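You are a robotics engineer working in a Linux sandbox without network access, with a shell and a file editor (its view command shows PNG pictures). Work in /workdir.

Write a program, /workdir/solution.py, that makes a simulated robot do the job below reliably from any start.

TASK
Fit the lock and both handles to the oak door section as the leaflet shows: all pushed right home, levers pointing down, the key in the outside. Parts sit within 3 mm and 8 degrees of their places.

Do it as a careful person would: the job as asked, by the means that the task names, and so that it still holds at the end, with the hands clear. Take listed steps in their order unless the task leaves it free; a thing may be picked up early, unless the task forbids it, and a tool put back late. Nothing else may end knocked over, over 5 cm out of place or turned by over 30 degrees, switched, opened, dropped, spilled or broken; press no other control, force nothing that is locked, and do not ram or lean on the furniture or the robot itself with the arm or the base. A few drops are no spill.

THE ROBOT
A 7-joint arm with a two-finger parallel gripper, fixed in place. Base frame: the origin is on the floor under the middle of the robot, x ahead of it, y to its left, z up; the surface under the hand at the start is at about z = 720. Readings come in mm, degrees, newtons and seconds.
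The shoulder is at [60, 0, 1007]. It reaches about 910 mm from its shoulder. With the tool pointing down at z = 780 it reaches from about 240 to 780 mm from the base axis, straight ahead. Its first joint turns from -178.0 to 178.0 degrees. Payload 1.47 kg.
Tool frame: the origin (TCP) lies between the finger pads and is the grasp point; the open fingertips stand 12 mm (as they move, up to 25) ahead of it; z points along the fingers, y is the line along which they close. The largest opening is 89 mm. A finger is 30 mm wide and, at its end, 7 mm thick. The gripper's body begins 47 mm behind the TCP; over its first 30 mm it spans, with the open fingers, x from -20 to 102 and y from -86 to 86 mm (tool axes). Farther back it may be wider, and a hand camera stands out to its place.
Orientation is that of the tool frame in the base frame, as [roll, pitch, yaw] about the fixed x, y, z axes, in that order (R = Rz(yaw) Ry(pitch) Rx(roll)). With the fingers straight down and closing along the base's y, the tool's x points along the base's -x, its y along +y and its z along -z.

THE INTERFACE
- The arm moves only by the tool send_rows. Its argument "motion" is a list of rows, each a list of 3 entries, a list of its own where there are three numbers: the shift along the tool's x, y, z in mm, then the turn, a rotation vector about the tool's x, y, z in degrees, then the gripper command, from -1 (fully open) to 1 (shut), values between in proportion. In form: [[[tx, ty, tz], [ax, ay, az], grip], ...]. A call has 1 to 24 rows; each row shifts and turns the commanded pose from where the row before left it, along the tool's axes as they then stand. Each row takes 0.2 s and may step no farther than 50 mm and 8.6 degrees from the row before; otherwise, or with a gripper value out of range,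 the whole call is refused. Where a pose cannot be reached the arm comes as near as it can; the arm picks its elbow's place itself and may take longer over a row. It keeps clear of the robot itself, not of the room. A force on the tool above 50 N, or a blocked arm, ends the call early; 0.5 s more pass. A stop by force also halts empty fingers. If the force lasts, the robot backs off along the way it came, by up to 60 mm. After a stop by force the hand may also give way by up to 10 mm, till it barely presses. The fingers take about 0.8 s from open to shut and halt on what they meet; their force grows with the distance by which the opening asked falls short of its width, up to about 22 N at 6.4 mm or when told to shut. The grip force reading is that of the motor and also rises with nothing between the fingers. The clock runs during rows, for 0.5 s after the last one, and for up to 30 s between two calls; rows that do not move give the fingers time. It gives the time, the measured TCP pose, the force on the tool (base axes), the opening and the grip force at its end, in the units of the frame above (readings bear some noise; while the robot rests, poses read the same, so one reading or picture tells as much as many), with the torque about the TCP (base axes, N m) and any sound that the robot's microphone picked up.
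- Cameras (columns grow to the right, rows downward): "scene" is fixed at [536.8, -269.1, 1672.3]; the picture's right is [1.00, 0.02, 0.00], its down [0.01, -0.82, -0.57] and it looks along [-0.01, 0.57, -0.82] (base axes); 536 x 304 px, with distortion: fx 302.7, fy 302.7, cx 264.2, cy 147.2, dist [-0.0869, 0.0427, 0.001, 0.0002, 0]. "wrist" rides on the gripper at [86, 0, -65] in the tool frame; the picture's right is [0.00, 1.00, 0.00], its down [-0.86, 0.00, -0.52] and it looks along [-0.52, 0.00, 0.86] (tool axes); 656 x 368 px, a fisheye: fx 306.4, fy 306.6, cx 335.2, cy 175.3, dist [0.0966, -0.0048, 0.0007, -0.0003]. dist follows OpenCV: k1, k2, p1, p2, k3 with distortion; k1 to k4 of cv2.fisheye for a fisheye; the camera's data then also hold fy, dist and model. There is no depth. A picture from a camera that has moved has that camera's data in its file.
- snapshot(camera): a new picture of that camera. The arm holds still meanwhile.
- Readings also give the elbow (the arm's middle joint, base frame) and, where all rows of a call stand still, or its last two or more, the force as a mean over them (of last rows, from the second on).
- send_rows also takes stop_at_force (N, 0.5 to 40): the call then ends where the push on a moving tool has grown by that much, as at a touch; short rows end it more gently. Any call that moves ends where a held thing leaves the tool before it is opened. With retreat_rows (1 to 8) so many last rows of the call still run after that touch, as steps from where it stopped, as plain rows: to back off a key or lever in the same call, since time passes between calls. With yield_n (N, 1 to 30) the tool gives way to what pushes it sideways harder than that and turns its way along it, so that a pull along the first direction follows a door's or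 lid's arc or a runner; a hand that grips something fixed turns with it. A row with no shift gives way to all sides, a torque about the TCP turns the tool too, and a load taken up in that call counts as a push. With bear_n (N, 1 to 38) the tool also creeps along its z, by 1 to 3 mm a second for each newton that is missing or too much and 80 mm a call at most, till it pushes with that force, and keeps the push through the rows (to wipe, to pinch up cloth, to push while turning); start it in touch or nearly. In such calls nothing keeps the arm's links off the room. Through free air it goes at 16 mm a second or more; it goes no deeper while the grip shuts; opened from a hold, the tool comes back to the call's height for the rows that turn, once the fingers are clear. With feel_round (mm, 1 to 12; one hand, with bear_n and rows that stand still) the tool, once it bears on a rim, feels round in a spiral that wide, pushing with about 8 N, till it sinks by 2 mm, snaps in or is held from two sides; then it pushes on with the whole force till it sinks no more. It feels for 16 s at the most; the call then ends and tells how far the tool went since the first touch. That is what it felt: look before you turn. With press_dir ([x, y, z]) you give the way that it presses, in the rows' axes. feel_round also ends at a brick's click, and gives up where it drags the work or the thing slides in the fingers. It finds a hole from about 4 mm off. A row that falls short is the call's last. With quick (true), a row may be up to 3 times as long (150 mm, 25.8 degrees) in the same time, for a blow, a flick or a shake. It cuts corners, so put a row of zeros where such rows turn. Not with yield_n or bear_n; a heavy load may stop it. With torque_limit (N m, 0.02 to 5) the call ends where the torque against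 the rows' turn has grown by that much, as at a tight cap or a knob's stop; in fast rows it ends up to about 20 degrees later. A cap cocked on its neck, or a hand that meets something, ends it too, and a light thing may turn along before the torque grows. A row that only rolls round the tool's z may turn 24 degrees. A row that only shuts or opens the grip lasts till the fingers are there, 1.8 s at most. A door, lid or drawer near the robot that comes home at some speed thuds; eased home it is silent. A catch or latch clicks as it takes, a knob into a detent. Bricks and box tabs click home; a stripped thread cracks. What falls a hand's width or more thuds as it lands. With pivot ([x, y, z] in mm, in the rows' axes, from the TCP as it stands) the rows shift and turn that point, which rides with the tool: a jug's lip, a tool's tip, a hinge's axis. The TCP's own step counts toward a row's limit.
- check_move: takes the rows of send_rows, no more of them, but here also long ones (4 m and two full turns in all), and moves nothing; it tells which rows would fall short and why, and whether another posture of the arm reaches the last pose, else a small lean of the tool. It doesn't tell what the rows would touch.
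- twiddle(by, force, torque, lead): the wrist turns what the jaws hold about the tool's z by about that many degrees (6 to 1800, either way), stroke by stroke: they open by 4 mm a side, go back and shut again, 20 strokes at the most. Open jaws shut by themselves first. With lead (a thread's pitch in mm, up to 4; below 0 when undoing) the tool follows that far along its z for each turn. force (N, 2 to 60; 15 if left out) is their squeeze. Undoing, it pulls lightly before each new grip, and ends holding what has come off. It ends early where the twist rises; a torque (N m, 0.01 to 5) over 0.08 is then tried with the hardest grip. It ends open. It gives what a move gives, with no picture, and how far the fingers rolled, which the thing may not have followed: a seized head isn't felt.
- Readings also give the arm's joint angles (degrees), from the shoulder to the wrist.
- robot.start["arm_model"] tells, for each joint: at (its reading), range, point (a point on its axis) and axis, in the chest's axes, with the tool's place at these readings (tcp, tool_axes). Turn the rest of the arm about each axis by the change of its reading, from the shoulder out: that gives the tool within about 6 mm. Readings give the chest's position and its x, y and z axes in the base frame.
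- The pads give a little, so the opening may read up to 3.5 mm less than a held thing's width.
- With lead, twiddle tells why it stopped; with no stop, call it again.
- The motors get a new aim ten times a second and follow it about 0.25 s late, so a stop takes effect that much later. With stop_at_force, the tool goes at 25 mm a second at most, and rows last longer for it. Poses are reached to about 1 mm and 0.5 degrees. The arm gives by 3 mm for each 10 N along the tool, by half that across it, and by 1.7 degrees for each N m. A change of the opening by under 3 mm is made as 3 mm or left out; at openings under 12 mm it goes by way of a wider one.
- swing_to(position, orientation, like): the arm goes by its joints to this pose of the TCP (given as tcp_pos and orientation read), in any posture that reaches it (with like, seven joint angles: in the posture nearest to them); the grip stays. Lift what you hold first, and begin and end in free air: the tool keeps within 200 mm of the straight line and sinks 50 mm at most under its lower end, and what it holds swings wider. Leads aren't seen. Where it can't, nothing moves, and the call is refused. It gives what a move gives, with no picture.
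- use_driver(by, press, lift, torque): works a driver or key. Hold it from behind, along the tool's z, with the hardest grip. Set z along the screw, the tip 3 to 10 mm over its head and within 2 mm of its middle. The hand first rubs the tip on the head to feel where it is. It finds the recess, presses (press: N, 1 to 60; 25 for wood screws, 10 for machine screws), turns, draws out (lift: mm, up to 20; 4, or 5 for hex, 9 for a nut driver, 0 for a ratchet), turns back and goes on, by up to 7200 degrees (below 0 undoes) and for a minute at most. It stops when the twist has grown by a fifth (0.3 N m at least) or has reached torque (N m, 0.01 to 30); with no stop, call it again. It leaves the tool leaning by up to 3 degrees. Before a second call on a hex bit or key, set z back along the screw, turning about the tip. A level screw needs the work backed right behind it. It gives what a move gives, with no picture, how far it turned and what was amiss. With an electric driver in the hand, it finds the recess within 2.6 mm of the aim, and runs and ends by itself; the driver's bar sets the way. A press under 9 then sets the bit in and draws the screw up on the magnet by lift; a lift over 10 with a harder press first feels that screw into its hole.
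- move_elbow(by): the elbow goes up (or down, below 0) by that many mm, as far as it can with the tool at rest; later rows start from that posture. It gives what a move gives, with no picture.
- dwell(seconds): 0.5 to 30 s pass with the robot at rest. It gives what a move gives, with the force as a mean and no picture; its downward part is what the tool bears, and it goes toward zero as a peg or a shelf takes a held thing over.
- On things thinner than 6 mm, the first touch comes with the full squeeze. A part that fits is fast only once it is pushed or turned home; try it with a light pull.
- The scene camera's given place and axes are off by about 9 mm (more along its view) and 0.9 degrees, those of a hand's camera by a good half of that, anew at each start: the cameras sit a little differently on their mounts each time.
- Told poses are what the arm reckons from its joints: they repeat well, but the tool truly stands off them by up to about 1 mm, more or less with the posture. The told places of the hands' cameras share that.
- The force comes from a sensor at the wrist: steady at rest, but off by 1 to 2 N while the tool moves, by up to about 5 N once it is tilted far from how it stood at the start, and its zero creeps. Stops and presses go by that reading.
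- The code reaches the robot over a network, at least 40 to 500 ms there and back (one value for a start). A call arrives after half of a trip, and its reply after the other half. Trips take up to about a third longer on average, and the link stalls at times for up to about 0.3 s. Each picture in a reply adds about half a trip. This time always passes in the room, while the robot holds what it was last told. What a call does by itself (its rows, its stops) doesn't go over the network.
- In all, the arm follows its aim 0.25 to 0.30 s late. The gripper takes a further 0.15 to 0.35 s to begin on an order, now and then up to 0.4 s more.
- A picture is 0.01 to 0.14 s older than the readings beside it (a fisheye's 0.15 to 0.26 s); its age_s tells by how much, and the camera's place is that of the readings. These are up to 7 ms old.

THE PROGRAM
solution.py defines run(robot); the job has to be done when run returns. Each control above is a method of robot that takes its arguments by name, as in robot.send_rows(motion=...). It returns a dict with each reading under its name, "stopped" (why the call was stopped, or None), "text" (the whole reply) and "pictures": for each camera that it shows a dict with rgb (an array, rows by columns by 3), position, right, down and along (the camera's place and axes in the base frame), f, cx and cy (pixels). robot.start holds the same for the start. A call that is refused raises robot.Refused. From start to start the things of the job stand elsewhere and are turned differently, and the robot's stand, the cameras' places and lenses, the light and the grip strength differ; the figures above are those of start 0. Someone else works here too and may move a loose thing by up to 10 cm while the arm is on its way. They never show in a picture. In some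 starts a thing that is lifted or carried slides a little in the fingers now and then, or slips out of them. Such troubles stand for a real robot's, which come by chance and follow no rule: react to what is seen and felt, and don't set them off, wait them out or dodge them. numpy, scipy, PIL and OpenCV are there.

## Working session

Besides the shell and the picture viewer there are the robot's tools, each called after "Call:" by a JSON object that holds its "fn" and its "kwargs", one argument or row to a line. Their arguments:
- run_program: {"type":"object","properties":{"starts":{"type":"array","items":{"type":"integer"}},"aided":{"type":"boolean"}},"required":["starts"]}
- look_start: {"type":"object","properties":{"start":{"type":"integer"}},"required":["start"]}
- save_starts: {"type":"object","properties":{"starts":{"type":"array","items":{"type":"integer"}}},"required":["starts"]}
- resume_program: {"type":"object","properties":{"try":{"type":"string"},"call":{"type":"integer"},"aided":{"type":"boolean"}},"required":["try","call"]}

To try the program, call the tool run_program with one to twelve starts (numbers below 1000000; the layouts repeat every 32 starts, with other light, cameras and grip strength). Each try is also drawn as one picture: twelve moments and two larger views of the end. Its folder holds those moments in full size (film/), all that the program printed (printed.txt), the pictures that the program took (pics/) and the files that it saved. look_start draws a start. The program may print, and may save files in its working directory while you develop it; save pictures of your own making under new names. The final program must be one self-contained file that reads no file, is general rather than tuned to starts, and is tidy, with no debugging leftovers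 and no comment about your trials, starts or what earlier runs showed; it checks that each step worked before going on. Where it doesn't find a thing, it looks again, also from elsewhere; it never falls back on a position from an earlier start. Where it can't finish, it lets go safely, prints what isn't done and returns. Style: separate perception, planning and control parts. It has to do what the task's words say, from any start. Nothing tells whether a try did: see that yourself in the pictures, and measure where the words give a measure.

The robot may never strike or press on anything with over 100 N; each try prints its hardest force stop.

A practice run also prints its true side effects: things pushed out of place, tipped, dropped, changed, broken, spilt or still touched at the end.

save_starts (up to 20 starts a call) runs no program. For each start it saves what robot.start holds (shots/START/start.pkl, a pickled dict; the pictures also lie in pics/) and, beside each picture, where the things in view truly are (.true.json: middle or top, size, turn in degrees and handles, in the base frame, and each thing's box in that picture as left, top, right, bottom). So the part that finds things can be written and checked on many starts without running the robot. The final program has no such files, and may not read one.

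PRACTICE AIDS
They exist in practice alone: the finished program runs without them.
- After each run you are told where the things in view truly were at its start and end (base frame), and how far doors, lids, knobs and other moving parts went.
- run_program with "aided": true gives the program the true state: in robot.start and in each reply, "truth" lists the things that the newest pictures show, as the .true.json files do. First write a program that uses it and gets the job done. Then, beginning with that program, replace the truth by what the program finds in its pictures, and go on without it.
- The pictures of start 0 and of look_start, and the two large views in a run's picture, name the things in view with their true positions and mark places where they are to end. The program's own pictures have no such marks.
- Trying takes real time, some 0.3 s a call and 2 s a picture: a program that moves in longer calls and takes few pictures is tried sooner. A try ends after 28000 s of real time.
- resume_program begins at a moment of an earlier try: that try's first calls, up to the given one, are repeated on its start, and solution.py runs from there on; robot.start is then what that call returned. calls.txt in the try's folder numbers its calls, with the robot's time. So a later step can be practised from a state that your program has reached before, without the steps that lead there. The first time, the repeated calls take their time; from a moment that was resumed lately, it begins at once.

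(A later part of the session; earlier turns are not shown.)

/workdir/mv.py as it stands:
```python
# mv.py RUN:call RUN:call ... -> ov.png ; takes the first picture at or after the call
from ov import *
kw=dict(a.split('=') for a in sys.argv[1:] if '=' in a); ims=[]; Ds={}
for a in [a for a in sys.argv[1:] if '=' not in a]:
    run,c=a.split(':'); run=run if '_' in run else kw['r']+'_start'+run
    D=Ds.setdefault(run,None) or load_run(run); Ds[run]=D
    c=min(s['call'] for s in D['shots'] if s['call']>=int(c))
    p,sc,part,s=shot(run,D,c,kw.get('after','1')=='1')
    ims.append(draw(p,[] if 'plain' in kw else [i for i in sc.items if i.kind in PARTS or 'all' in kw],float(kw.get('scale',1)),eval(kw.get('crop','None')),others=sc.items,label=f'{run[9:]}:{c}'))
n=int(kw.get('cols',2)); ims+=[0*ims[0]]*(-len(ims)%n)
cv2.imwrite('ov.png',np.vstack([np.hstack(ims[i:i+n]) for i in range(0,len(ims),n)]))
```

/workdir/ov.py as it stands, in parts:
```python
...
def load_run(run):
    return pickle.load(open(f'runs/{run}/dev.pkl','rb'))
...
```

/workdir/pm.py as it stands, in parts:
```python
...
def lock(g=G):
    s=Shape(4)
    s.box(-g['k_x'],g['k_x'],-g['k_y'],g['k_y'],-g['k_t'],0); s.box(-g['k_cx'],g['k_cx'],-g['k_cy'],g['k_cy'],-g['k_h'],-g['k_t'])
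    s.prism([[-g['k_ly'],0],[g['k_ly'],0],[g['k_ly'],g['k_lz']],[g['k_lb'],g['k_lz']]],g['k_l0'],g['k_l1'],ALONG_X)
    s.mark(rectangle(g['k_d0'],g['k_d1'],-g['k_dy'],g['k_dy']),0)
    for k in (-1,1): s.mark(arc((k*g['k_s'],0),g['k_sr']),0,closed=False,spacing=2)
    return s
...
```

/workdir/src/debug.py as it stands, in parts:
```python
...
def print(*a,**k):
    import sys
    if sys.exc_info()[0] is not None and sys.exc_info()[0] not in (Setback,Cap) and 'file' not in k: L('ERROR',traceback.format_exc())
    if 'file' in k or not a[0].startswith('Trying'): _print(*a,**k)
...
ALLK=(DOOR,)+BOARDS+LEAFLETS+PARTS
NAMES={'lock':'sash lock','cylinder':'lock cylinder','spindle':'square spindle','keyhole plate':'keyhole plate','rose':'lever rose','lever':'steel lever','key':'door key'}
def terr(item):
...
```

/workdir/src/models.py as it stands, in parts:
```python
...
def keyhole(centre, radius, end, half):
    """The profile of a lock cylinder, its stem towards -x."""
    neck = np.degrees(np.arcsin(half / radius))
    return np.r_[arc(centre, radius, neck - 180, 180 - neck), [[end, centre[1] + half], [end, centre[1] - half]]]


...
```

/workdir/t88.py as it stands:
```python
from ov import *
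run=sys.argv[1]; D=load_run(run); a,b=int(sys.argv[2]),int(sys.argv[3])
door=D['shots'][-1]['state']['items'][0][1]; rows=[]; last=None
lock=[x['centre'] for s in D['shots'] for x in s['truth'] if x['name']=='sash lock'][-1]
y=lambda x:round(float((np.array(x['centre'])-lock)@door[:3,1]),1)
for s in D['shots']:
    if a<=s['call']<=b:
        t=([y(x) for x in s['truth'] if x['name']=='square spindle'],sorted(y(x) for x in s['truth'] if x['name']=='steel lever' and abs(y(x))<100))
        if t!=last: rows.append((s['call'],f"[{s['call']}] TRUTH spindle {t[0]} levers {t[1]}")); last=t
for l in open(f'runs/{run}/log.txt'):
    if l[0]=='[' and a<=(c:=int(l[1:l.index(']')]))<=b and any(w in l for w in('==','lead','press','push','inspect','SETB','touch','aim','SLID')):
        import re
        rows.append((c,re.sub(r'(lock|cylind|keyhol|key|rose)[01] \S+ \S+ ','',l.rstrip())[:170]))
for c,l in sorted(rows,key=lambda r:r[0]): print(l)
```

```bash
cd /workdir && cat > t92.py <<'E'
from ov import *
run=sys.argv[1]; D=load_run(run)
door=D['shots'][-1]['state']['items'][0][1]; R=door[:3,:3]
start=[int(l[1:l.index(']')]) for l in open(f'runs/{run}/log.txt') if '== key at' in l][0]
last=None; cyl=None
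for s in D['shots']:
    t={x['name']:x for x in s['truth']}
    if 'lock cylinder' in t: cyl=t['lock cylinder']
    if 'sash lock' in t: lock=t['sash lock']
    if s['call']>=start and 'door key' in t:
        k=t['door key']; d=(np.array(k['centre'])-cyl['centre'])@R
        row=f"key-cyl {d.round(1)} cyl-lock {((np.array(cyl['centre'])-lock['centre'])@R).round(1)} "+str({a:b for a,b in k.items() if a not in('name','centre','box','boxes')})[:170]
        if row[:40]!=last: print(s['call'],row); last=row[:40]
E
for s in 100 155 131 128; do echo == $s; python3 t92.py 053_start$s | cut -c1-260; done; cat src/grips.py | sed -n 95,151p
```

```text
== 100
725 key-cyl [ -23.9 -286.4 -113.1] cyl-lock [-38.2  -0.1 -19. ] {'size': [52.0, 25.0, 8.0], 'yaw': -34.0, 'tilt': 0, 'foot_top_z': [743.0, 751.0]}
746 key-cyl [ -23.9 -286.4  -68.1] cyl-lock [-38.2  -0.1 -19. ] {'size': [52.0, 25.0, 8.0], 'yaw': -33.0, 'tilt': 0, 'foot_top_z': [788.0, 796.0]}
748 key-cyl [ 38.3 -43.7  67. ] cyl-lock [-38.2  -0.1 -19. ] {'size': [52.0, 25.0, 8.0], 'yaw': -45.0, 'tilt': 0, 'foot_top_z': [923.0, 931.0]}
761 key-cyl [  6.6 -84.1  -0. ] cyl-lock [-38.2  -0.1 -19. ] {'size': [52.0, 25.0, 8.0], 'yaw': -45.0, 'tilt': 0, 'foot_top_z': [856.0, 864.0]}
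763 key-cyl [  7.3 -63.6  -0. ] cyl-lock [-38.2  -0.1 -19. ] {'size': [52.0, 25.0, 8.0], 'yaw': -45.0, 'tilt': 1, 'foot_top_z': [856.0, 864.0]}
776 key-cyl [  5.8 -48.1  -2. ] cyl-lock [-37.5   4.8 -19. ] {'size': [52.0, 25.0, 8.0], 'yaw': -46.0, 'tilt': 6, 'foot_top_z': [851.0, 864.0]}
797 key-cyl [  6.5 -50.2  -3. ] cyl-lock [-38.2  -0.1 -19. ] {'size': [52.0, 25.0, 8.0], 'yaw': -45.0, 'tilt': 7, 'foot_top_z': [850.0, 864.0]}
850 key-cyl [  15.3 -149.1 -132.1] cyl-lock [-38.2  -0.1 -19. ] {'size': [52.0, 25.0, 8.0], 'yaw': 145.0, 'tilt': 10, 'foot_top_z': [720.0, 737.0]}
== 155
760 key-cyl [ -54.  -295.2 -112.3] cyl-lock [-38.2  -0.1 -19. ] {'size': [52.0, 25.0, 8.0], 'yaw': -50.0, 'tilt': 0, 'foot_top_z': [743.0, 751.0]}
782 key-cyl [ -54.8 -294.4  -67.3] cyl-lock [-38.2  -0.1 -19. ] {'size': [52.0, 25.0, 8.0], 'yaw': -50.0, 'tilt': 0, 'foot_top_z': [788.0, 796.0]}
784 key-cyl [ 37.4 -42.9  67.2] cyl-lock [-38.2  -0.1 -19. ] {'size': [52.0, 25.0, 8.0], 'yaw': -45.0, 'tilt': 0, 'foot_top_z': [923.0, 931.0]}
796 key-cyl [  6.4 -84.1   0.2] cyl-lock [-38.2  -0.1 -19. ] {'size': [52.0, 25.0, 8.0], 'yaw': -45.0, 'tilt': 0, 'foot_top_z': [856.0, 864.0]}
798 key-cyl [  6.4 -64.3   0.2] cyl-lock [-38.2  -0.1 -19. ] {'size': [52.0, 25.0, 8.0], 'yaw': -45.0, 'tilt': 1, 'foot_top_z': [856.0, 864.0]}
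811 key-cyl [  5.7 -48.1  -1.9] cyl-lock [-38.2   5.6 -19.1] {'size': [52.0, 25.0, 8.0], 'yaw': -45.0, 'tilt': 5, 'foot_top_z': [852.0, 864.0]}
830 key-cyl [  6.4 -48.8  -1.9] cyl-lock [-38.2  -0.1 -19. ] {'size': [52.0, 25.0, 8.0], 'yaw': -45.0, 'tilt': 6, 'foot_top_z': [851.0, 864.0]}
850 key-cyl [  7.1 -48.1  -1.9] cyl-lock [-38.9   4.9 -19.1] {'size': [52.0, 25.0, 8.0], 'yaw': -45.0, 'tilt': 5, 'foot_top_z': [852.0, 864.0]}
885 key-cyl [  7.1 -49.5  -2.9] cyl-lock [-38.9  -0.8 -19. ] {'size': [52.0, 25.0, 8.0], 'yaw': -45.0, 'tilt': 7, 'foot_top_z': [850.0, 864.0]}
900 key-cyl [  7.8 -50.2  -2.9] cyl-lock [-38.9  -0.8 -19. ] {'size': [52.0, 25.0, 8.0], 'yaw': -44.0, 'tilt': 8, 'foot_top_z': [850.0, 864.0]}
920 key-cyl [  6.4 -50.2  -2.9] cyl-lock [-38.2   4.2 -19.1] {'size': [52.0, 25.0, 8.0], 'yaw': -44.0, 'tilt': 7, 'foot_top_z': [850.0, 864.0]}
947 key-cyl [ -23.8  -93.7 -135.8] cyl-lock [-38.9  -0.8 -19. ] {'size': [52.0, 25.0, 8.0], 'yaw': 61.0, 'tilt': 180, 'foot_top_z': [720.0, 728.0]}
== 131
1122 key-cyl [ -19.1 -338.  -113.1] cyl-lock [-38.   1. -19.] {'size': [52.0, 25.0, 8.0], 'yaw': -89.0, 'tilt': 0, 'foot_top_z': [743.0, 751.0]}
1144 key-cyl [ -19.1 -337.   -68.1] cyl-lock [-38.   1. -19.] {'size': [52.0, 25.0, 8.0], 'yaw': -89.0, 'tilt': 0, 'foot_top_z': [788.0, 796.0]}
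1146 key-cyl [ 38. -44.  67.] cyl-lock [-38.   1. -19.] {'size': [52.0, 25.0, 8.0], 'yaw': -90.0, 'tilt': 0, 'foot_top_z': [923.0, 931.0]}
1159 key-cyl [  6. -85.  -0.] cyl-lock [-38.   1. -19.] {'size': [52.0, 25.0, 8.0], 'yaw': -90.0, 'tilt': 1, 'foot_top_z': [856.0, 864.0]}
1161 key-cyl [  6. -66.  -0.] cyl-lock [-38.   1. -19.] {'size': [52.0, 25.0, 8.0], 'yaw': -90.0, 'tilt': 1, 'foot_top_z': [855.0, 864.0]}
1174 key-cyl [  6. -45.  -1.] cyl-lock [-38.   1. -19.] {'size': [52.0, 25.0, 8.0], 'yaw': -90.0, 'tilt': 3, 'foot_top_z': [853.0, 864.0]}
1194 key-cyl [  6. -43.  -1.] cyl-lock [-38.   5. -19.] {'size': [52.0, 25.0, 8.0], 'yaw': -90.0, 'tilt': 3, 'foot_top_z': [853.0, 864.0]}
1224 key-cyl [  6. -39.  -1.] cyl-lock [-38.   5. -19.] {'size': [52.0, 25.0, 8.0], 'yaw': -90.0, 'tilt': 2, 'foot_top_z': [854.0, 864.0]}
1239 key-cyl [  6. -38.  -1.] cyl-lock [-38.  -1. -19.] {'size': [52.0, 25.0, 8.0], 'yaw': -89.0, 'tilt': 2, 'foot_top_z': [854.0, 864.0]}
1272 key-cyl [  6. -34.  -1.] cyl-lock [-38.   0. -19.] {'size': [52.0, 25.0, 8.0], 'yaw': -90.0, 'tilt': 2, 'foot_top_z': [854.0, 864.0]}
1280 key-cyl [  6. -35.  -1.] cyl-lock [-38.   0. -19.] {'size': [52.0, 25.0, 8.0], 'yaw': -92.0, 'tilt': 2, 'foot_top_z': [854.0, 864.0]}
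== 128
767 key-cyl [ -18.2 -358.  -112.5] cyl-lock [-38.2  -0.1 -19. ] {'size': [52.0, 25.0, 8.0], 'yaw': -42.0, 'tilt': 0, 'foot_top_z': [743.0, 751.0]}
789 key-cyl [ -18.2 -357.9  -67.5] cyl-lock [-38.2  -0.1 -19. ] {'size': [52.0, 25.0, 8.0], 'yaw': -42.0, 'tilt': 0, 'foot_top_z': [788.0, 796.0]}
791 key-cyl [ 40.4 -43.   68. ] cyl-lock [-38.2  -0.1 -19. ] {'size': [52.0, 25.0, 8.0], 'yaw': -45.0, 'tilt': 0, 'foot_top_z': [924.0, 932.0]}
804 key-cyl [  7.1 -84.8   1.1] cyl-lock [-38.2  -0.1 -19. ] {'size': [52.0, 25.0, 8.0], 'yaw': -45.0, 'tilt': 0, 'foot_top_z': [857.0, 865.0]}
806 key-cyl [  6.4 -65.8   0.1] cyl-lock [-38.2  -0.1 -19. ] {'size': [52.0, 25.0, 8.0], 'yaw': -45.0, 'tilt': 0, 'foot_top_z': [856.0, 864.0]}
819 key-cyl [  6.4 -44.5  -0.9] cyl-lock [-38.2  -0.1 -19. ] {'size': [52.0, 25.0, 8.0], 'yaw': -45.0, 'tilt': 3, 'foot_top_z': [853.0, 864.0]}
840 key-cyl [  6.4 -40.3  -1. ] cyl-lock [-38.2   1.4 -19. ] {'size': [52.0, 25.0, 8.0], 'yaw': -45.0, 'tilt': 2, 'foot_top_z': [854.0, 864.0]}
863 key-cyl [  7.1 -35.4  -1. ] cyl-lock [-38.2   1.4 -19. ] {'size': [52.0, 25.0, 8.0], 'yaw': -45.0, 'tilt': 2, 'foot_top_z': [855.0, 864.0]}
    for roll in np.arange(0, 360, FACET / 2):
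        closing, approach = apply(turn(Y, roll), [X, -Z])
        contact, on_facets = Contact((0, middle, 0), closing, Y, 9.7, 49.4, False), roll % FACET == 0
        yield from contact.grips(approach, range(-60, 61, 15), (-11.5, -9, 0, 9, 11.5), (4, 7), 0.5 * (not on_facets), on_facets)
        for face in (Y, -Y):
            yield from contact.grips(face, [0], [0], [3.6], exact=False)
            yield from contact.corner_grips(face, (-36, -30, -24, -15, 15, 24, 30, 36), 3.6, 1 - 0.5 * on_facets, on_facets)
        yield from Contact(middle * Y - 17 * approach, Y, closing, 20, 9.7, True).grips(approach, (-30, 0, 30), [0], [4], ODD, False)


def lever_grips():
    for y in (-40, -36, -44):
        yield from Contact((0, y, 0), X, Y, 36, 18.6, True).grips(-Z, range(-30, 31, 10), [0], (20, 12), abs(y + 40) / 20)
    for z, face, roll in itertools.product((-40, -32, -50, -62), (0, 180), (0, -8, 8, -16, 16, -28, 28)):
        closing, approach = apply(turn(Z, face + roll), [Y, -X])
        contact, cost = Contact((0, -46.6, z), closing, Z, 60, 18.2, False), abs(z + 40) / 20 + abs(roll) / 40
        yield from contact.grips(approach, [0], [0], (6, 4), cost, False)
        for dip in (7.6, 6.2):
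            yield from contact.corner_grips(approach, (-45, -38, -31, -24, -15, 15), dip, cost + (7.6 - dip) / 3, False)
    for roll in range(0, 360, 20):
        closing, approach = apply(turn(Z, roll), [Y, -X])
        for z in (-30, -65, -100):
            yield from Contact((0, -46.6, z), closing, Z, 28, 18.2, False).grips(approach, range(-90, 91, 30), [0], [5], ODD, False)
        closing, approach = apply(turn(Y, roll), [X, -Z])
        yield from Contact((0, -16, 0), closing, Y, 30, 18.6, False).grips(approach, range(-90, 91, 30), [0], [5], ODD, False)


def key_grips():
    for approach in (Z, -Z):
        yield from Contact((0, -13.5, 0), X, Y, 16, 24.8, True).grips(approach, range(-30, 31, 10), (-5, 5), (2.5, 7))
        yield from Contact((0, -0.7, 0), Y, X, 8, 52.2, True).grips(approach, (-20, 0, 20), (-9, 0, 9), [2.5], ODD, False)
    for closing, approach, width in ((X, Z, 24.8), (Z, X, 7.8)):
        contact = Contact((0, -13.5, 0), closing, Y, 16, width, True)
        yield from contact.grips(approach, range(0, 360, 20), (-12, 0, 12), (2.5, 5), ODD, False)


class Fitting:
    """How a kind of part is put into the door.

    It first meets something when depth short of home. It is let go from least_short to most_short from home, and
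    pushed on, with the fingers open by straddle, at its back. Its leading end lies front ahead of its
    origin and reaches down by sole; if that end is a pair of pegs, they stand so far to either side.
    """

    def __init__(self, grips, depth, shorts, back, front=0.0, sole=0.0, straddle=0, pegs=0.0):
        self.grips, self.depth, (self.least_short, self.most_short), self.back = list(grips), depth, shorts, np.array(back, float)
        self.front, self.sole, self.straddle, self.pegs = front, sole, straddle, pegs


FITTINGS = {LOCK: Fitting(lock_grips(), 74, (10, 34), (12, 0, 0)),
            CYLINDER: Fitting(cylinder_grips(), 55, (0, 16), (-8, -33, 0), 33, 8.5),
            SPINDLE: Fitting(spindle_grips(), 77, (20, 44), (0, -55, 0), 55, 4),
            PLATE: Fitting(disc_grips(0), 11, (0, 3), (0, -5, 0), 5, 25, 41),
            ROSE: Fitting(disc_grips(-4.9), 33, (0, 4), (0, -10, 0), 12.5, 2.75, 24, 19.2),
            LEVER: Fitting(lever_grips(), 23, (0, 3), (0, -58.3, 0), 0, 9.5),
            KEY: Fitting(key_grips(), 25.4, (9, 11), (0, -26.9, 0), 25.4, 1)}
STEPS = (LOCK,), (CYLINDER, SPINDLE), (PLATE, ROSE), (LEVER,), (KEY,)      # the leaflet's order
```

```bash
cd /workdir && cat src/fit.py; sed -n 263,318p src/plan.py
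```

```text
def fit(things, pictures, others, give, reaches, about=None, mount_give=(1e-4,) * 6):
    """Move the things, as one body, until their edges lie on those in the pictures.

    give tells how far they may be from where they are now: six spreads along and about the axes of the
    frame about, or else the base's axes. With mount_give, the camera's place on the hand is corrected too.
    """
    about, mount = shift(things[0].centre) if about is None else about, pictures[0].mount
    stiffness, drift = 1 / np.r_[give, mount_give] ** 2.0, np.zeros(12)
    for reach in reaches:
        found = [Edges(picture, thing, [*things, *others], reach) for picture in pictures for thing in things]
        for spread in np.geomspace(0.7 * reach, max(0.25 * reach, 0.6), 4):
            H, g = np.diag(stiffness), -stiffness * drift
            for edges in (edges for edges in found if len(edges.points)):
                ways, trust = edges.misses(spread)
                J = edges.slopes(about)
                weighted = J.T * trust / max(0.7, 0.5 * spread) ** 2
                H, g = H + weighted @ J, g + weighted @ ways
            step = np.linalg.solve(H, g)
            for thing in things:
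                thing.T = about @ twist(step[:6]) @ inv(about) @ thing.T
            about, mount.T, drift = about @ twist(step[:6]), mount.T @ twist(step[6:]), drift + step


def edge_support(thing, pictures, others=()):
    """From 0 to 1, how well the edges in the pictures bear the thing out."""
    things = [thing, *(other for other in others if other is not thing)]
    found = [Edges(picture, thing, things, 2) for picture in pictures]
    return sum(edges.misses(1.0)[1].sum() for edges in found) / (sum(edges.weights.sum() for edges in found) + 20)


def support(thing, pictures, others=()):
    """From 0 to 1, how well the pictures bear the thing out, by its edges and its colour."""
    others, probes, misfit = [other for other in others if other is not thing], apply(thing.T, thing.shape.probes), [[0]]
    for picture in pictures:
        tones = picture.sample(picture.project(probes)[None])[0]
        misfit.append(colour_misfit(tones)[range(len(probes)), thing.shape.colours][picture.visible(probes, others)])
    found = [edges for edges in (Edges(picture, thing, [thing, *others], 4) for picture in pictures) if len(edges.points)]
    agreement = sum(len(edges.points) * edges.agreement() for edges in found) / (sum(len(edges.points) for edges in found) + 20)
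    return agreement * (1 - 0.6 * np.concatenate(misfit).mean())


def best_pictures(points, pictures, others, count, margin=0):
    """For each point, the pictures that show it best: near, not at their rim, and with nothing more than margin before it."""
    costs = []
    for picture in pictures:
        off_centre = np.abs(picture.project(points) / picture.size - 0.5).max(1)
        cost = np.linalg.norm(points - picture.eye, axis=1) * (1 + 8 * (off_centre - 0.4).clip(0))
        costs.append(np.where(picture.visible(points + 12 * Z + margin * unit(picture.eye - points), others), cost, np.inf))
    return [[pictures[k] for k in np.argsort(cost)[:count] if cost[k] < 800] for cost in np.reshape(costs, (len(pictures), len(points))).T]


def match(shape, poses, spot, moves, picture):
    """How well the shape matches the picture, for each move away from spot and each of the poses there."""
    centres = spot + poses[:, :3, :3] @ shape.centre + poses[:, :3, 3]
    middle = centres.mean(0)
    views = np.argmax(np.einsum("nji,nj->ni", poses[:, :3, :3], picture.eye - centres) @ VIEW_DIRECTIONS.T, 1)
    points, tangents = np.stack([shape.template(view) for view in views], 1) @ poses[:, :3, :3].transpose(0, 2, 1)
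    probes = shape.probes @ poses[:, :3, :3].transpose(0, 2, 1)
    points = np.concatenate([points, probes], 1) + spot + poses[:, None, :3, 3]
    pixels = picture.project(points)
    along = picture.project(points[:, :tangents.shape[1]] + tangents) - pixels[:, :tangents.shape[1]]
    layer = np.round(np.arctan2(along[..., 1], along[..., 0]) / np.pi * EDGE_WAYS).astype(int) % EDGE_WAYS
    layer = np.c_[layer, np.tile(EDGE_WAYS + shape.colours, (len(poses), 1))]
    scale = int(np.clip(round(search_step(shape) * picture.focal[0] / np.linalg.norm(middle - picture.eye) / 2.4), 1, 5))
    maps = picture.evidence(scale)
    cell = np.clip(np.round((pixels + 0.5) / scale - 0.5).astype(int) + BORDER, 0, np.array(maps.shape[:0:-1]) - 1)
    index = np.ravel_multi_index((layer, cell[..., 1], cell[..., 0]), maps.shape)
    steps = np.round((picture.project(middle + moves) - picture.project(middle)) / scale).astype(int) @ (1, maps.shape[2])
    return np.array([maps.take(index + step, mode="clip").sum(1) for step in steps]) / (60 * tangents.shape[1])


def search_step(shape):
    return np.clip(shape.radius / 12, 3.75, 15)


def search(shape, poses, spots, pictures, others, margin=0):
    """Yield poses of the shape, the likeliest first, each one of the given poses moved to within CELL / 2 of a spot."""
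    steps = round(CELL / search_step(shape))
    moves = np.array([(a, b, 0) for a, b in itertools.product(((np.arange(steps) + 0.5) / steps - 0.5) * CELL, repeat=2)])
    height = np.mean(poses[:, 2, :3] @ shape.centre + poses[:, 2, 3])
    found = []
    for spot, views in zip(spots, best_pictures(spots + height * Z, pictures, others, 4, margin)):
        if views:
            scores = sum(match(shape, poses, spot, moves, picture) for picture in views) / (len(views) + 0.5)
            for k in np.argsort(-scores.max(0))[:8]:
                found.append((scores[:, k].max(), shift(spot + moves[scores[:, k].argmax()]) @ poses[k]))
    chosen = []
    for _, T in sorted(found, key=lambda entry: -entry[0]):
        steps = (inv(T) @ np.array(chosen).reshape(-1, 4, 4))[:, :3]
        gaps = np.linalg.norm(steps @ np.r_[shape.centre, 1] - shape.centre, axis=1)
        crowded = np.sum(gaps < shape.radius) >= 5
        alike = np.any((gaps < 2 * search_step(shape)) & (np.trace(steps, axis1=1, axis2=2) > 2.88))
        if not crowded and not alike and all(other.distance(apply(T, shape.outline), 0) > -9 for other in others):
            chosen.append(T)
            yield T


CELL = 60.0


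def resting(shape, attitudes, step, span=360):
    """Poses of the shape at rest on z = 0 with its centre over the origin, turned round in steps."""
    poses = []
    for attitude in attitudes:
        centre = apply(attitude, shape.centre)
        grounded = shift(-centre[0], -centre[1], -apply(attitude, shape.outline)[:, 2].min()) @ attitude
        poses += [turn(Z, angle) @ grounded for angle in np.arange(0, span, step)]
    return np.array(poses)


def spots_round(centre, radius):
    steps = np.arange(-(radius // CELL), radius // CELL + 1) * CELL
    return np.array([centre + (a, b, 0) for a, b in itertools.product(steps, steps) if np.hypot(a, b) <= radius])
            for away, cost in aways if near > LEAST_GAP else ():
                poses, gap = [raised(tool, length * away) for length in (0, 8, 20, 38, APPROACH)], near
                cost += (openings[0] - opening) / 30
                if best is None or cost + (4 - gap) / 2.5 < best.cost - 0.04:
                    for T in poses[1:]:
                        gap = room(T, opening, gap)
                    cost += (4 - gap) / 2.5
                    if gap > LEAST_GAP and (best is None or cost < best.cost) and self.arm_is_free(poses[::4], obstacles):
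                        best = Stance(tool, away, opening, cost)
        return best

    def lifts(self, part, obstacles):
        """The shifts by which the part comes free: straight up, and aslant."""
        def room(way):
            return min(Thing(part.shape, raised(part.T, way)).clearance(other, 0) for other in obstacles)

        least, up = room(0 * Z) - 1.5, self.scene.lift_needed(part) * Z
        ways = [up] + [up + lean * level(angle + turn_by) for lean in (15, 60) for turn_by in (0, 45) for angle in range(0, 360, 90)]
        free = (way for way in ways if all(room(share * way) >= least for share in (0.1, 0.25, 0.5, 1)))
        return list(itertools.islice(free, 5)) or [up]

    def taking(self, part, grip, lifts, obstacles):
        tool = part.T @ grip.tool
        stance = self.stance(tool, part, grip.width, grip.width + np.array([16, 9, 5]), obstacles)
        for lift in lifts if stance else ():
            way_up = [raised(tool, share * lift) for share in (0.3, 0.6, 1)]
            if all(self.gap(T, grip.width, obstacles, 1) >= 1 for T in way_up) and self.arm_is_free(way_up[-1:], obstacles):
                stance.lift = lift
                return stance
        return None

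    def leaving(self, kind, grip, site, obstacles):
        least_short, most_short = (FITTINGS[kind].least_short, FITTINGS[kind].most_short) if site.home is not None else (0, 0)
        for short in np.arange(least_short, most_short + 0.1, 1.0):
            T = raised(site.T, -short * site.way)
            if short == most_short or self.gap(T @ grip.tool, grip.width, obstacles, 1.5) >= 1.5:
                break
        stance = self.stance(T @ grip.tool, Thing(kind.shape, T), grip.width, (grip.width + 9,), obstacles)
        way_in = [raised(site.T @ grip.tool, -length * site.way) for length in np.linspace(short + 4, site.depth + 20, 4)]
        if stance is None or any(self.gap(T, grip.width, obstacles, 1) < 1 for T in way_in) or not self.arm_is_free(way_in[-1:], obstacles):
            return None
        if site.sideways and any(self.gap(T @ grip.tool, grip.width, [self.scene.door], 1.5) < 1.5 for T, _ in self.soundings(kind, site)):
            return None
        stance.short, stance.cost = short, stance.cost + short / max(most_short, 1)
        return stance

    def strain(self, tools, widths):
        """The cost of these tool poses, by their steepness and a low wrist; endless where the hand would dip into the bench."""
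        up, corners = tools[:, 2, :3], np.concatenate([solid.corners for solid in hand_shape(0).solids[6:]])
        tips = up[:, 2] * fingertip(widths) - np.abs(up[:, 0]) * PAD_HALF - np.abs(up[:, 1]) * (widths / 2 + 7.5)
        clear = tools[:, 2, 3] + np.minimum(tips, (up @ corners.T).min(1)) > self.scene.height + LEAST_GAP
        wrist = tools[:, 2, 3] - WRIST_LENGTH * up[:, 2] - self.scene.height
        return np.where(clear & (steepness(tools) < 100), (steepness(tools) / 45) ** 2 + (130 - wrist).clip(0) / 20, np.inf)

    def grips(self, part):
        """The part's grips, but for those much like the ones that have just failed."""
```

```bash
cd /workdir && grep -n "^\[[0-9]*\] ==" runs/053_start130/log.txt | cut -c1-100; python3 t88.py 053_start130 600 1300 | cut -c1-170 | head -150
```

```text
3:[38] == lock at [-50. 389.  42.] clock 83 cpu 66 wall 435
31:[99] == cylinder at [  -0. -369.   31.] clock 208 cpu 68 wall 551
59:[157] == spindle at [  75. -361.   28.] clock 317 cpu 73 wall 681
85:[219] == keyhole plate at [-19. 221.  33.] clock 434 cpu 76 wall 804
116:[284] == keyhole plate at [ -20. -285.   34.] clock 545 cpu 83 wall 922
147:[354] == rose at [157. 238.  11.] clock 666 cpu 88 wall 1047
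162:[387] == rose at [  49. -160.   11.] clock 750 cpu 95 wall 1125
177:[422] == rose at [  49. -160.   25.] clock 824 cpu 104 wall 1199
205:[491] == rose at [-159. -163.   25.] clock 944 cpu 111 wall 1307
233:[561] == lever at [-93. 108.   9.] clock 1072 cpu 117 wall 1420
251:[606] == lever at [-17. -65.  17.] clock 1178 cpu 122 wall 1509
269:[653] == lever at [-144.  208.   72.] clock 1295 cpu 128 wall 1602
302:[732] == lever at [-133. -297.   72.] clock 1425 cpu 133 wall 1790
404:[974] == key at [ -74. -357.   28.] clock 1899 cpu 156 wall 2342
520:[1246] == search ['lever'] ['lever']
567:[1327] == lever at [ 37. -95.  37.] clock 2609 cpu 215 wall 3088
585:[1369] == lever at [-153. -270.   72.] clock 2707 cpu 220 wall 3168
[602]   lead -1.5 -> 0.7 F [-0.4  0.1 -0.2] off [ 0.7 -0.7 -0.6]
[606] == lever at [-17. -65.  17.] clock 1178 cpu 122 wall 1509
[610] TRUTH spindle [-1.4] levers [-65.9]
[637] TRUTH spindle [-1.4] levers [-65.2]
[639] TRUTH spindle [-1.4] levers [-65.1]
[643] TRUTH spindle [-1.4] levers []
[643]   aim [-0.4 -0.5 -0.8] [-0.   0.3  0.1]
[645]   aim [-0.3 -0.1 -0.8] [-0.   0.3  0.1]
[649]   lead -1.5 -> 1.0 F [-1.1  0.  -0.2] off [-0.3 -0.1 -0.8]
[653] == lever at [-144.  208.   72.] clock 1295 cpu 128 wall 1602
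[679] TRUTH spindle [-1.4] levers [-45.3]
[686]   touch 0.6 2.10
[690] TRUTH spindle [-1.4] levers []
[690]   aim [-0.3  0.1  0.3] [ 0.1 -0.   0.1]
[692] TRUTH spindle [-1.4] levers [-89.9]
[692]   aim [0.2 0.4 0.3] [0.1 0.  0.1]
[695]   lead 15.0 -> 14.9 F [-1.1  0.1 -1.1] off [0.2 0.4 0.3]
[701]   touch 2 2.30
[705]   press 10 moved [-0.1 14.7  1.3] left [ 0.1  3.2 -0.6]
[708]   touch 1.5 0.70
[712]  push lever 10
[716] TRUTH spindle [-0.7] levers [-59.5]
[721]   press 10 moved [0.2 2.9 0.3] left [-0.4  4.1  0.4]
[732]  inspect 4 spindl0 0.47 -0.8(0.2) lever0 0.54 -0.5(0.5) PROUD [] LOST [] 2s
[732] == lever at [-133. -297.   72.] clock 1425 cpu 133 wall 1790
[756] TRUTH spindle [-0.7] levers [-59.5, 46.0]
[767]   touch 0.6 4.10
[771] TRUTH spindle [-0.7] levers [-59.5]
[771]   aim [ 0.6 -0.4  0.2] [ 0.1 -0.1  0.1]
[773] TRUTH spindle [-0.7] levers [-59.5, 89.7]
[773]   aim [ 1.1 -0.4  0.2] [ 0.1 -0.1  0. ]
[776]   lead 0.0 -> 0.4 F [-1.1  2.3 -1.1] off [ 1.1 -0.4  0.2]
[780]   press 10 moved [ 0.9 -2.6  1.4] left [-0.9 -0.8 -1.5]
[785]   touch 1.5 1.60
[789]  push lever 10
[793] TRUTH spindle [5.6] levers [-64.4, 72.1]
[797] TRUTH spindle [5.6] levers [-63.7, 72.1]
[804]  inspect 4 lever0 0.52 -2.3(-1.6) lever1 0.52 -16.8(-11.9) PROUD ['lever', 'lever', 'rose'] LOST [] 2s
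[804]  push lever 10
[814]   press 10 moved [0.1 6.4 0.4] left [-0.1  3.1 -0.4]
[816]  push lever 10
[820] TRUTH spindle [8.5] levers [-61.6, 73.5]
[823]   press 10 moved [-1.  -7.8 14.2] left [  0.8 -16.2   9.2]
[825]  push rose 10
[829] TRUTH spindle [2.8] levers [-68.7, 68.5]
[832]   press 10 moved [  0.5 -11.   -0.3] left [ -0.1 -16.6   0.3]
[837] TRUTH spindle [4.9] levers [-67.2, 70.6]
[844]  inspect 4 lever0 0.55 -4.9(-5.1) lever1 0.49 -16.7(-10.5) PROUD ['lever', 'lever', 'rose'] LOST [] 3s
[844]  push lever 10
[856]   press 10 moved [-0.6  9.7  0.8] left [ 0.3  2.8 -0.3]
[858]  push lever 10
[862] TRUTH spindle [9.2] levers [-61.6, 74.9]
[865]   press 10 moved [-2.6 -8.1 13.8] left [  2.3 -15.4   9.1]
[867]  push rose 10
[871] TRUTH spindle [3.5] levers [-68.0, 69.2]
[874]   press 10 moved [ 0.8 -6.5  0.5] left [ -1.  -16.7  -0.9]
[879] TRUTH spindle [3.5] levers [-65.8, 70.6]
[886]  inspect 4 lever0 0.52 -7.8(-3.7) lever1 0.52 -13.9(-10.5) PROUD ['lever', 'lever', 'rose'] LOST [] 3s
[886]  push lever 16
[899]   press 16 moved [ 1.4 11.6  1.6] left [-1.3  3.8 -1.4]
[901]  push lever 16
[905] TRUTH spindle [10.6] levers [-60.9, 76.3]
[907]  push rose 16
[911] TRUTH spindle [10.6] levers [-60.2, 76.3]
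[914]   press 16 moved [-1.7 -4.9  4. ] left [  1.6 -15.3  -3.1]
[926]  inspect 4 spindl0 0.08 -12.7(11.6) lever0 0.58 -0.5(2.0) lever1 0.47 -21.8(-16.1) PROUD ['spindle', 'lever', 'rose'] LOST [] 3s
[926]  push spindle 10
[937] TRUTH spindle [10.6] levers [-60.9, 76.3]
[944]  inspect 4 lever0 0.54 -0.6(1.2) lever1 0.50 -21.5(-16.1) PROUD ['lever', 'rose'] LOST [] 3s
[944]  push lever 25
[951]   press 25 moved [ -5.3 -14.6  22.2] left [  5.5 -14.4   0.7]
[953]  push rose 25
[957] TRUTH spindle [6.3] levers [-65.1, 69.2]
[962]   press 25 moved [-2.5 -8.6  3.1] left [  2.1 -14.8  -3. ]
[967] TRUTH spindle [5.6] levers [-63.7, 70.6]
[974]  inspect 4 lever0 0.52 -5.6(-1.6) lever1 0.53 -12.8(-10.5) PROUD ['lever', 'lever', 'rose'] LOST [] 2s
[974] == key at [ -74. -357.   28.] clock 1899 cpu 156 wall 2342
[1005]   touch 0.6 3.80
[1009]   aim [-0.3  0.5  0.2] [ 0.1 -0.   0.1]
[1011]   aim [-0.1  0.3  0.2] [-0.1  0.   0.1]
[1014]   lead 9.0 -> 8.9 F [-0.8  0.6  0.3] off [-0.1  0.3  0.2]
[1018]   touch 1.5 0.80
[1031]  inspect 4 spindl0 0.22 -13.5(6.6) lever0 0.50 -6.1(-1.6) lever1 0.53 -12.7(-10.5) PROUD ['spindle', 'key', 'lever', 'lever', 'rose'] LOST [] 3s
[1031]  push spindle 10
[1042] TRUTH spindle [6.3] levers [-65.1, 69.2]
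[1049]  inspect 4 lever0 0.52 -5.9(-3.0) lever1 0.51 -13.3(-9.1) PROUD ['key', 'lever', 'lever', 'rose', 'rose'] LOST [] 3s
[1049]  push key 10
[1057]   press 10 moved [-0.5 13.9 -1.1] left [0.  0.  0.7]
[1059]  push lever 10
[1065]   press 10 moved [0.4 9.5 0.7] left [-0.3  3.9 -0.8]
[1067]  push lever 10
[1071] TRUTH spindle [10.6] levers [-60.9, 74.2]
[1073]  push rose 10
[1077] TRUTH spindle [10.6] levers [-60.2, 74.2]
[1080]   press 10 moved [ 0.1 -6.9  0.3] left [  0.4 -15.9  -0.1]
[1082]  push rose 10
[1090]   press 10 moved [0.2 9.  0.3] left [-0.   3.7 -0.2]
[1101]  inspect 4 spindl0 0.11 -12.2(11.6) lever0 0.53 -0.7(2.0) lever1 0.46 -18.2(-14.0) PROUD ['spindle', 'key', 'lever', 'rose'] LOST [] 3s
[1101]  push spindle 10
[1119]  inspect 4 lever0 0.58 -0.8(2.0) lever1 0.49 -18.1(-14.0) PROUD ['key', 'lever', 'rose'] LOST [] 3s
[1119]  push key 10
[1127]   press 10 moved [-0.7 11.5  0.8] left [ 0.7  0.4 -0.2]
[1129]  push lever 10
[1137]   press 10 moved [ -4.1 -10.3  18.6] left [  4.  -14.4   4.1]
[1139]  push rose 10
[1143] TRUTH spindle [9.2] levers [-64.4, 69.2]
[1146]   press 10 moved [ 0.1 -7.9  0.5] left [ -0.3 -16.   -0.9]
[1151] TRUTH spindle [9.2] levers [-63.0, 70.6]
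[1158]  inspect 4 lever0 0.51 -4.0(-0.9) lever1 0.50 -13.0(-10.5) PROUD ['lever', 'lever', 'rose'] LOST [] 3s
[1158]  push lever 10
[1169]   press 10 moved [0.3 7.4 0.8] left [-0.5  3.8 -0.7]
[1171]  push lever 16
[1175] TRUTH spindle [12.7] levers [-60.9, 73.5]
[1179]   press 16 moved [-4. -6. 19.] left [  3.7 -14.4   4.6]
[1181]  push rose 16
[1185] TRUTH spindle [9.9] levers [-63.0, 69.2]
[1188]   press 16 moved [-1.4 -4.1  2.4] left [  1.1 -15.1  -2.1]
[1193] TRUTH spindle [9.9] levers [-61.6, 70.6]
[1200]  inspect 4 lever0 0.55 -3.2(0.5) lever1 0.52 -12.9(-10.5) PROUD ['lever', 'lever', 'rose'] LOST [] 3s
[1200]  push lever 16
[1213]   press 16 moved [1.8 6.4 1.1] left [-1.   3.6 -1.3]
[1215]  push lever 25
[1219] TRUTH spindle [12.7] levers [-59.5, 73.5]
[1224]   press 25 moved [-7.  -7.  28.3] left [  6.8 -13.1  -4.2]
[1226]  push rose 25
[1230] TRUTH spindle [12.0] levers [-56.6, 69.9]
[1234]   press 25 moved [-2.6 -6.   2.8] left [  2.3 -14.   -2.9]
[1239] TRUTH spindle [12.0] levers [-95.6, 69.9]
[1246]  inspect 4 lever0 0.20 -0.2(-29.2) lever1 0.50 -13.9(-12.0) PROUD ['keyhole plate', 'lever', 'rose'] LOST ['lever'] 3s
[1246] == search ['lever'] ['lever']
[1263]  inspect 4 spindl0 0.43 13.0(13.0) lever1 0.53 -13.7(-12.0) PROUD ['keyhole plate', 'spindle', 'lever', 'rose'] LOST [] 3s
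[1273]  inspect 4 spindl0 0.44 13.0(13.0) lever1 0.51 -13.7(-12.0) PROUD ['keyhole plate', 'spindle', 'lever', 'rose'] LOST [] 3s
[1273]  push spindle 10
[1281] TRUTH spindle [12.0] levers [-95.6, 69.2]
[1288]  inspect 4 spindl0 0.43 13.8(13.0) lever1 0.56 -14.0(-11.3) PROUD ['spindle', 'lever', 'rose'] LOST [] 3s
[1288]  push spindle 10
```

```bash
cd /workdir && sed -n 302,325p runs/053_start130/log.txt | cut -c1-230; python3 mv.py r=053 130:771 130:773 130:793 130:797 130:799 130:801 cols=2 scale=1.3 plain=1
```

```text
[732] == lever at [-133. -297.   72.] clock 1425 cpu 133 wall 1790
[740]  review 3 cylind 0.66 d1.1/0 lever 0.60 d1.6/0 1s
[740]  plan HOME1 c0.0 take 0/150 0.0 leave 2/65 0.0 sh0 1s
[744]  confirm True [ 0.4  0.4 -0.3 -0.2  0.1 -0.4] err [0.4 0.2 1.1]
[746]  confirm True [-0.5 -0.2 -0.1 -0.1  0.   0.4] err [0.2 0.6 1. ]
[748]  confirm True [ 0.   0.   0.  -0.1 -0.1 -0.2] err [0.1 0.5 1.1]
[751]  held 0.37 w18.8 [-0.2  0.5  0.5  0.1  0.  -0. ] err [ 1.3 -0.1  0.6]  
[753]  held 0.44 w18.8 [ 0.  -0.3  0.1 -0.3 -0.1 -0. ] err [0.6 0.4 1.2]  
[753]  picked F [-0.9 -0.8 -1.7]
[753]  carry HOME1 c0.0 take - leave 2/65 0.0 sh0
[756]  held 0.53 w18.8 [-0.  -0.1  0.1 -0.  -0.1 -0.1] err [0.7 0.1 0.4]  
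[767]   touch 0.6 4.10 
[771]  held 0.42 w18.8 [-0.  -0.1  0.1  0.  -0.  -0. ] err [0.4 0.2 1. ]  
[771]   reg [-0.2  0.4  0. ]
[771]   anchor [ 0.4 -0.   0. ]
[771]   aim [ 0.6 -0.4  0.2] [ 0.1 -0.1  0.1]
[773]  held 0.35 w18.8 [-0. -0.  0.  0.  0.  0.] err [0.9 0.3 0.9]  
[773]   reg [-0.4  0.4  0.1]
[773]   anchor [0.6 0.  0. ]
[773]   aim [ 1.1 -0.4  0.2] [ 0.1 -0.1  0. ]
[776]   lead 0.0 -> 0.4 F [-1.1  2.3 -1.1] off [ 1.1 -0.4  0.2]
[780]   press 10 moved [ 0.9 -2.6  1.4] left [-0.9 -0.8 -1.5]
[785]   touch 1.5 1.60 
[789]  push lever 10
```

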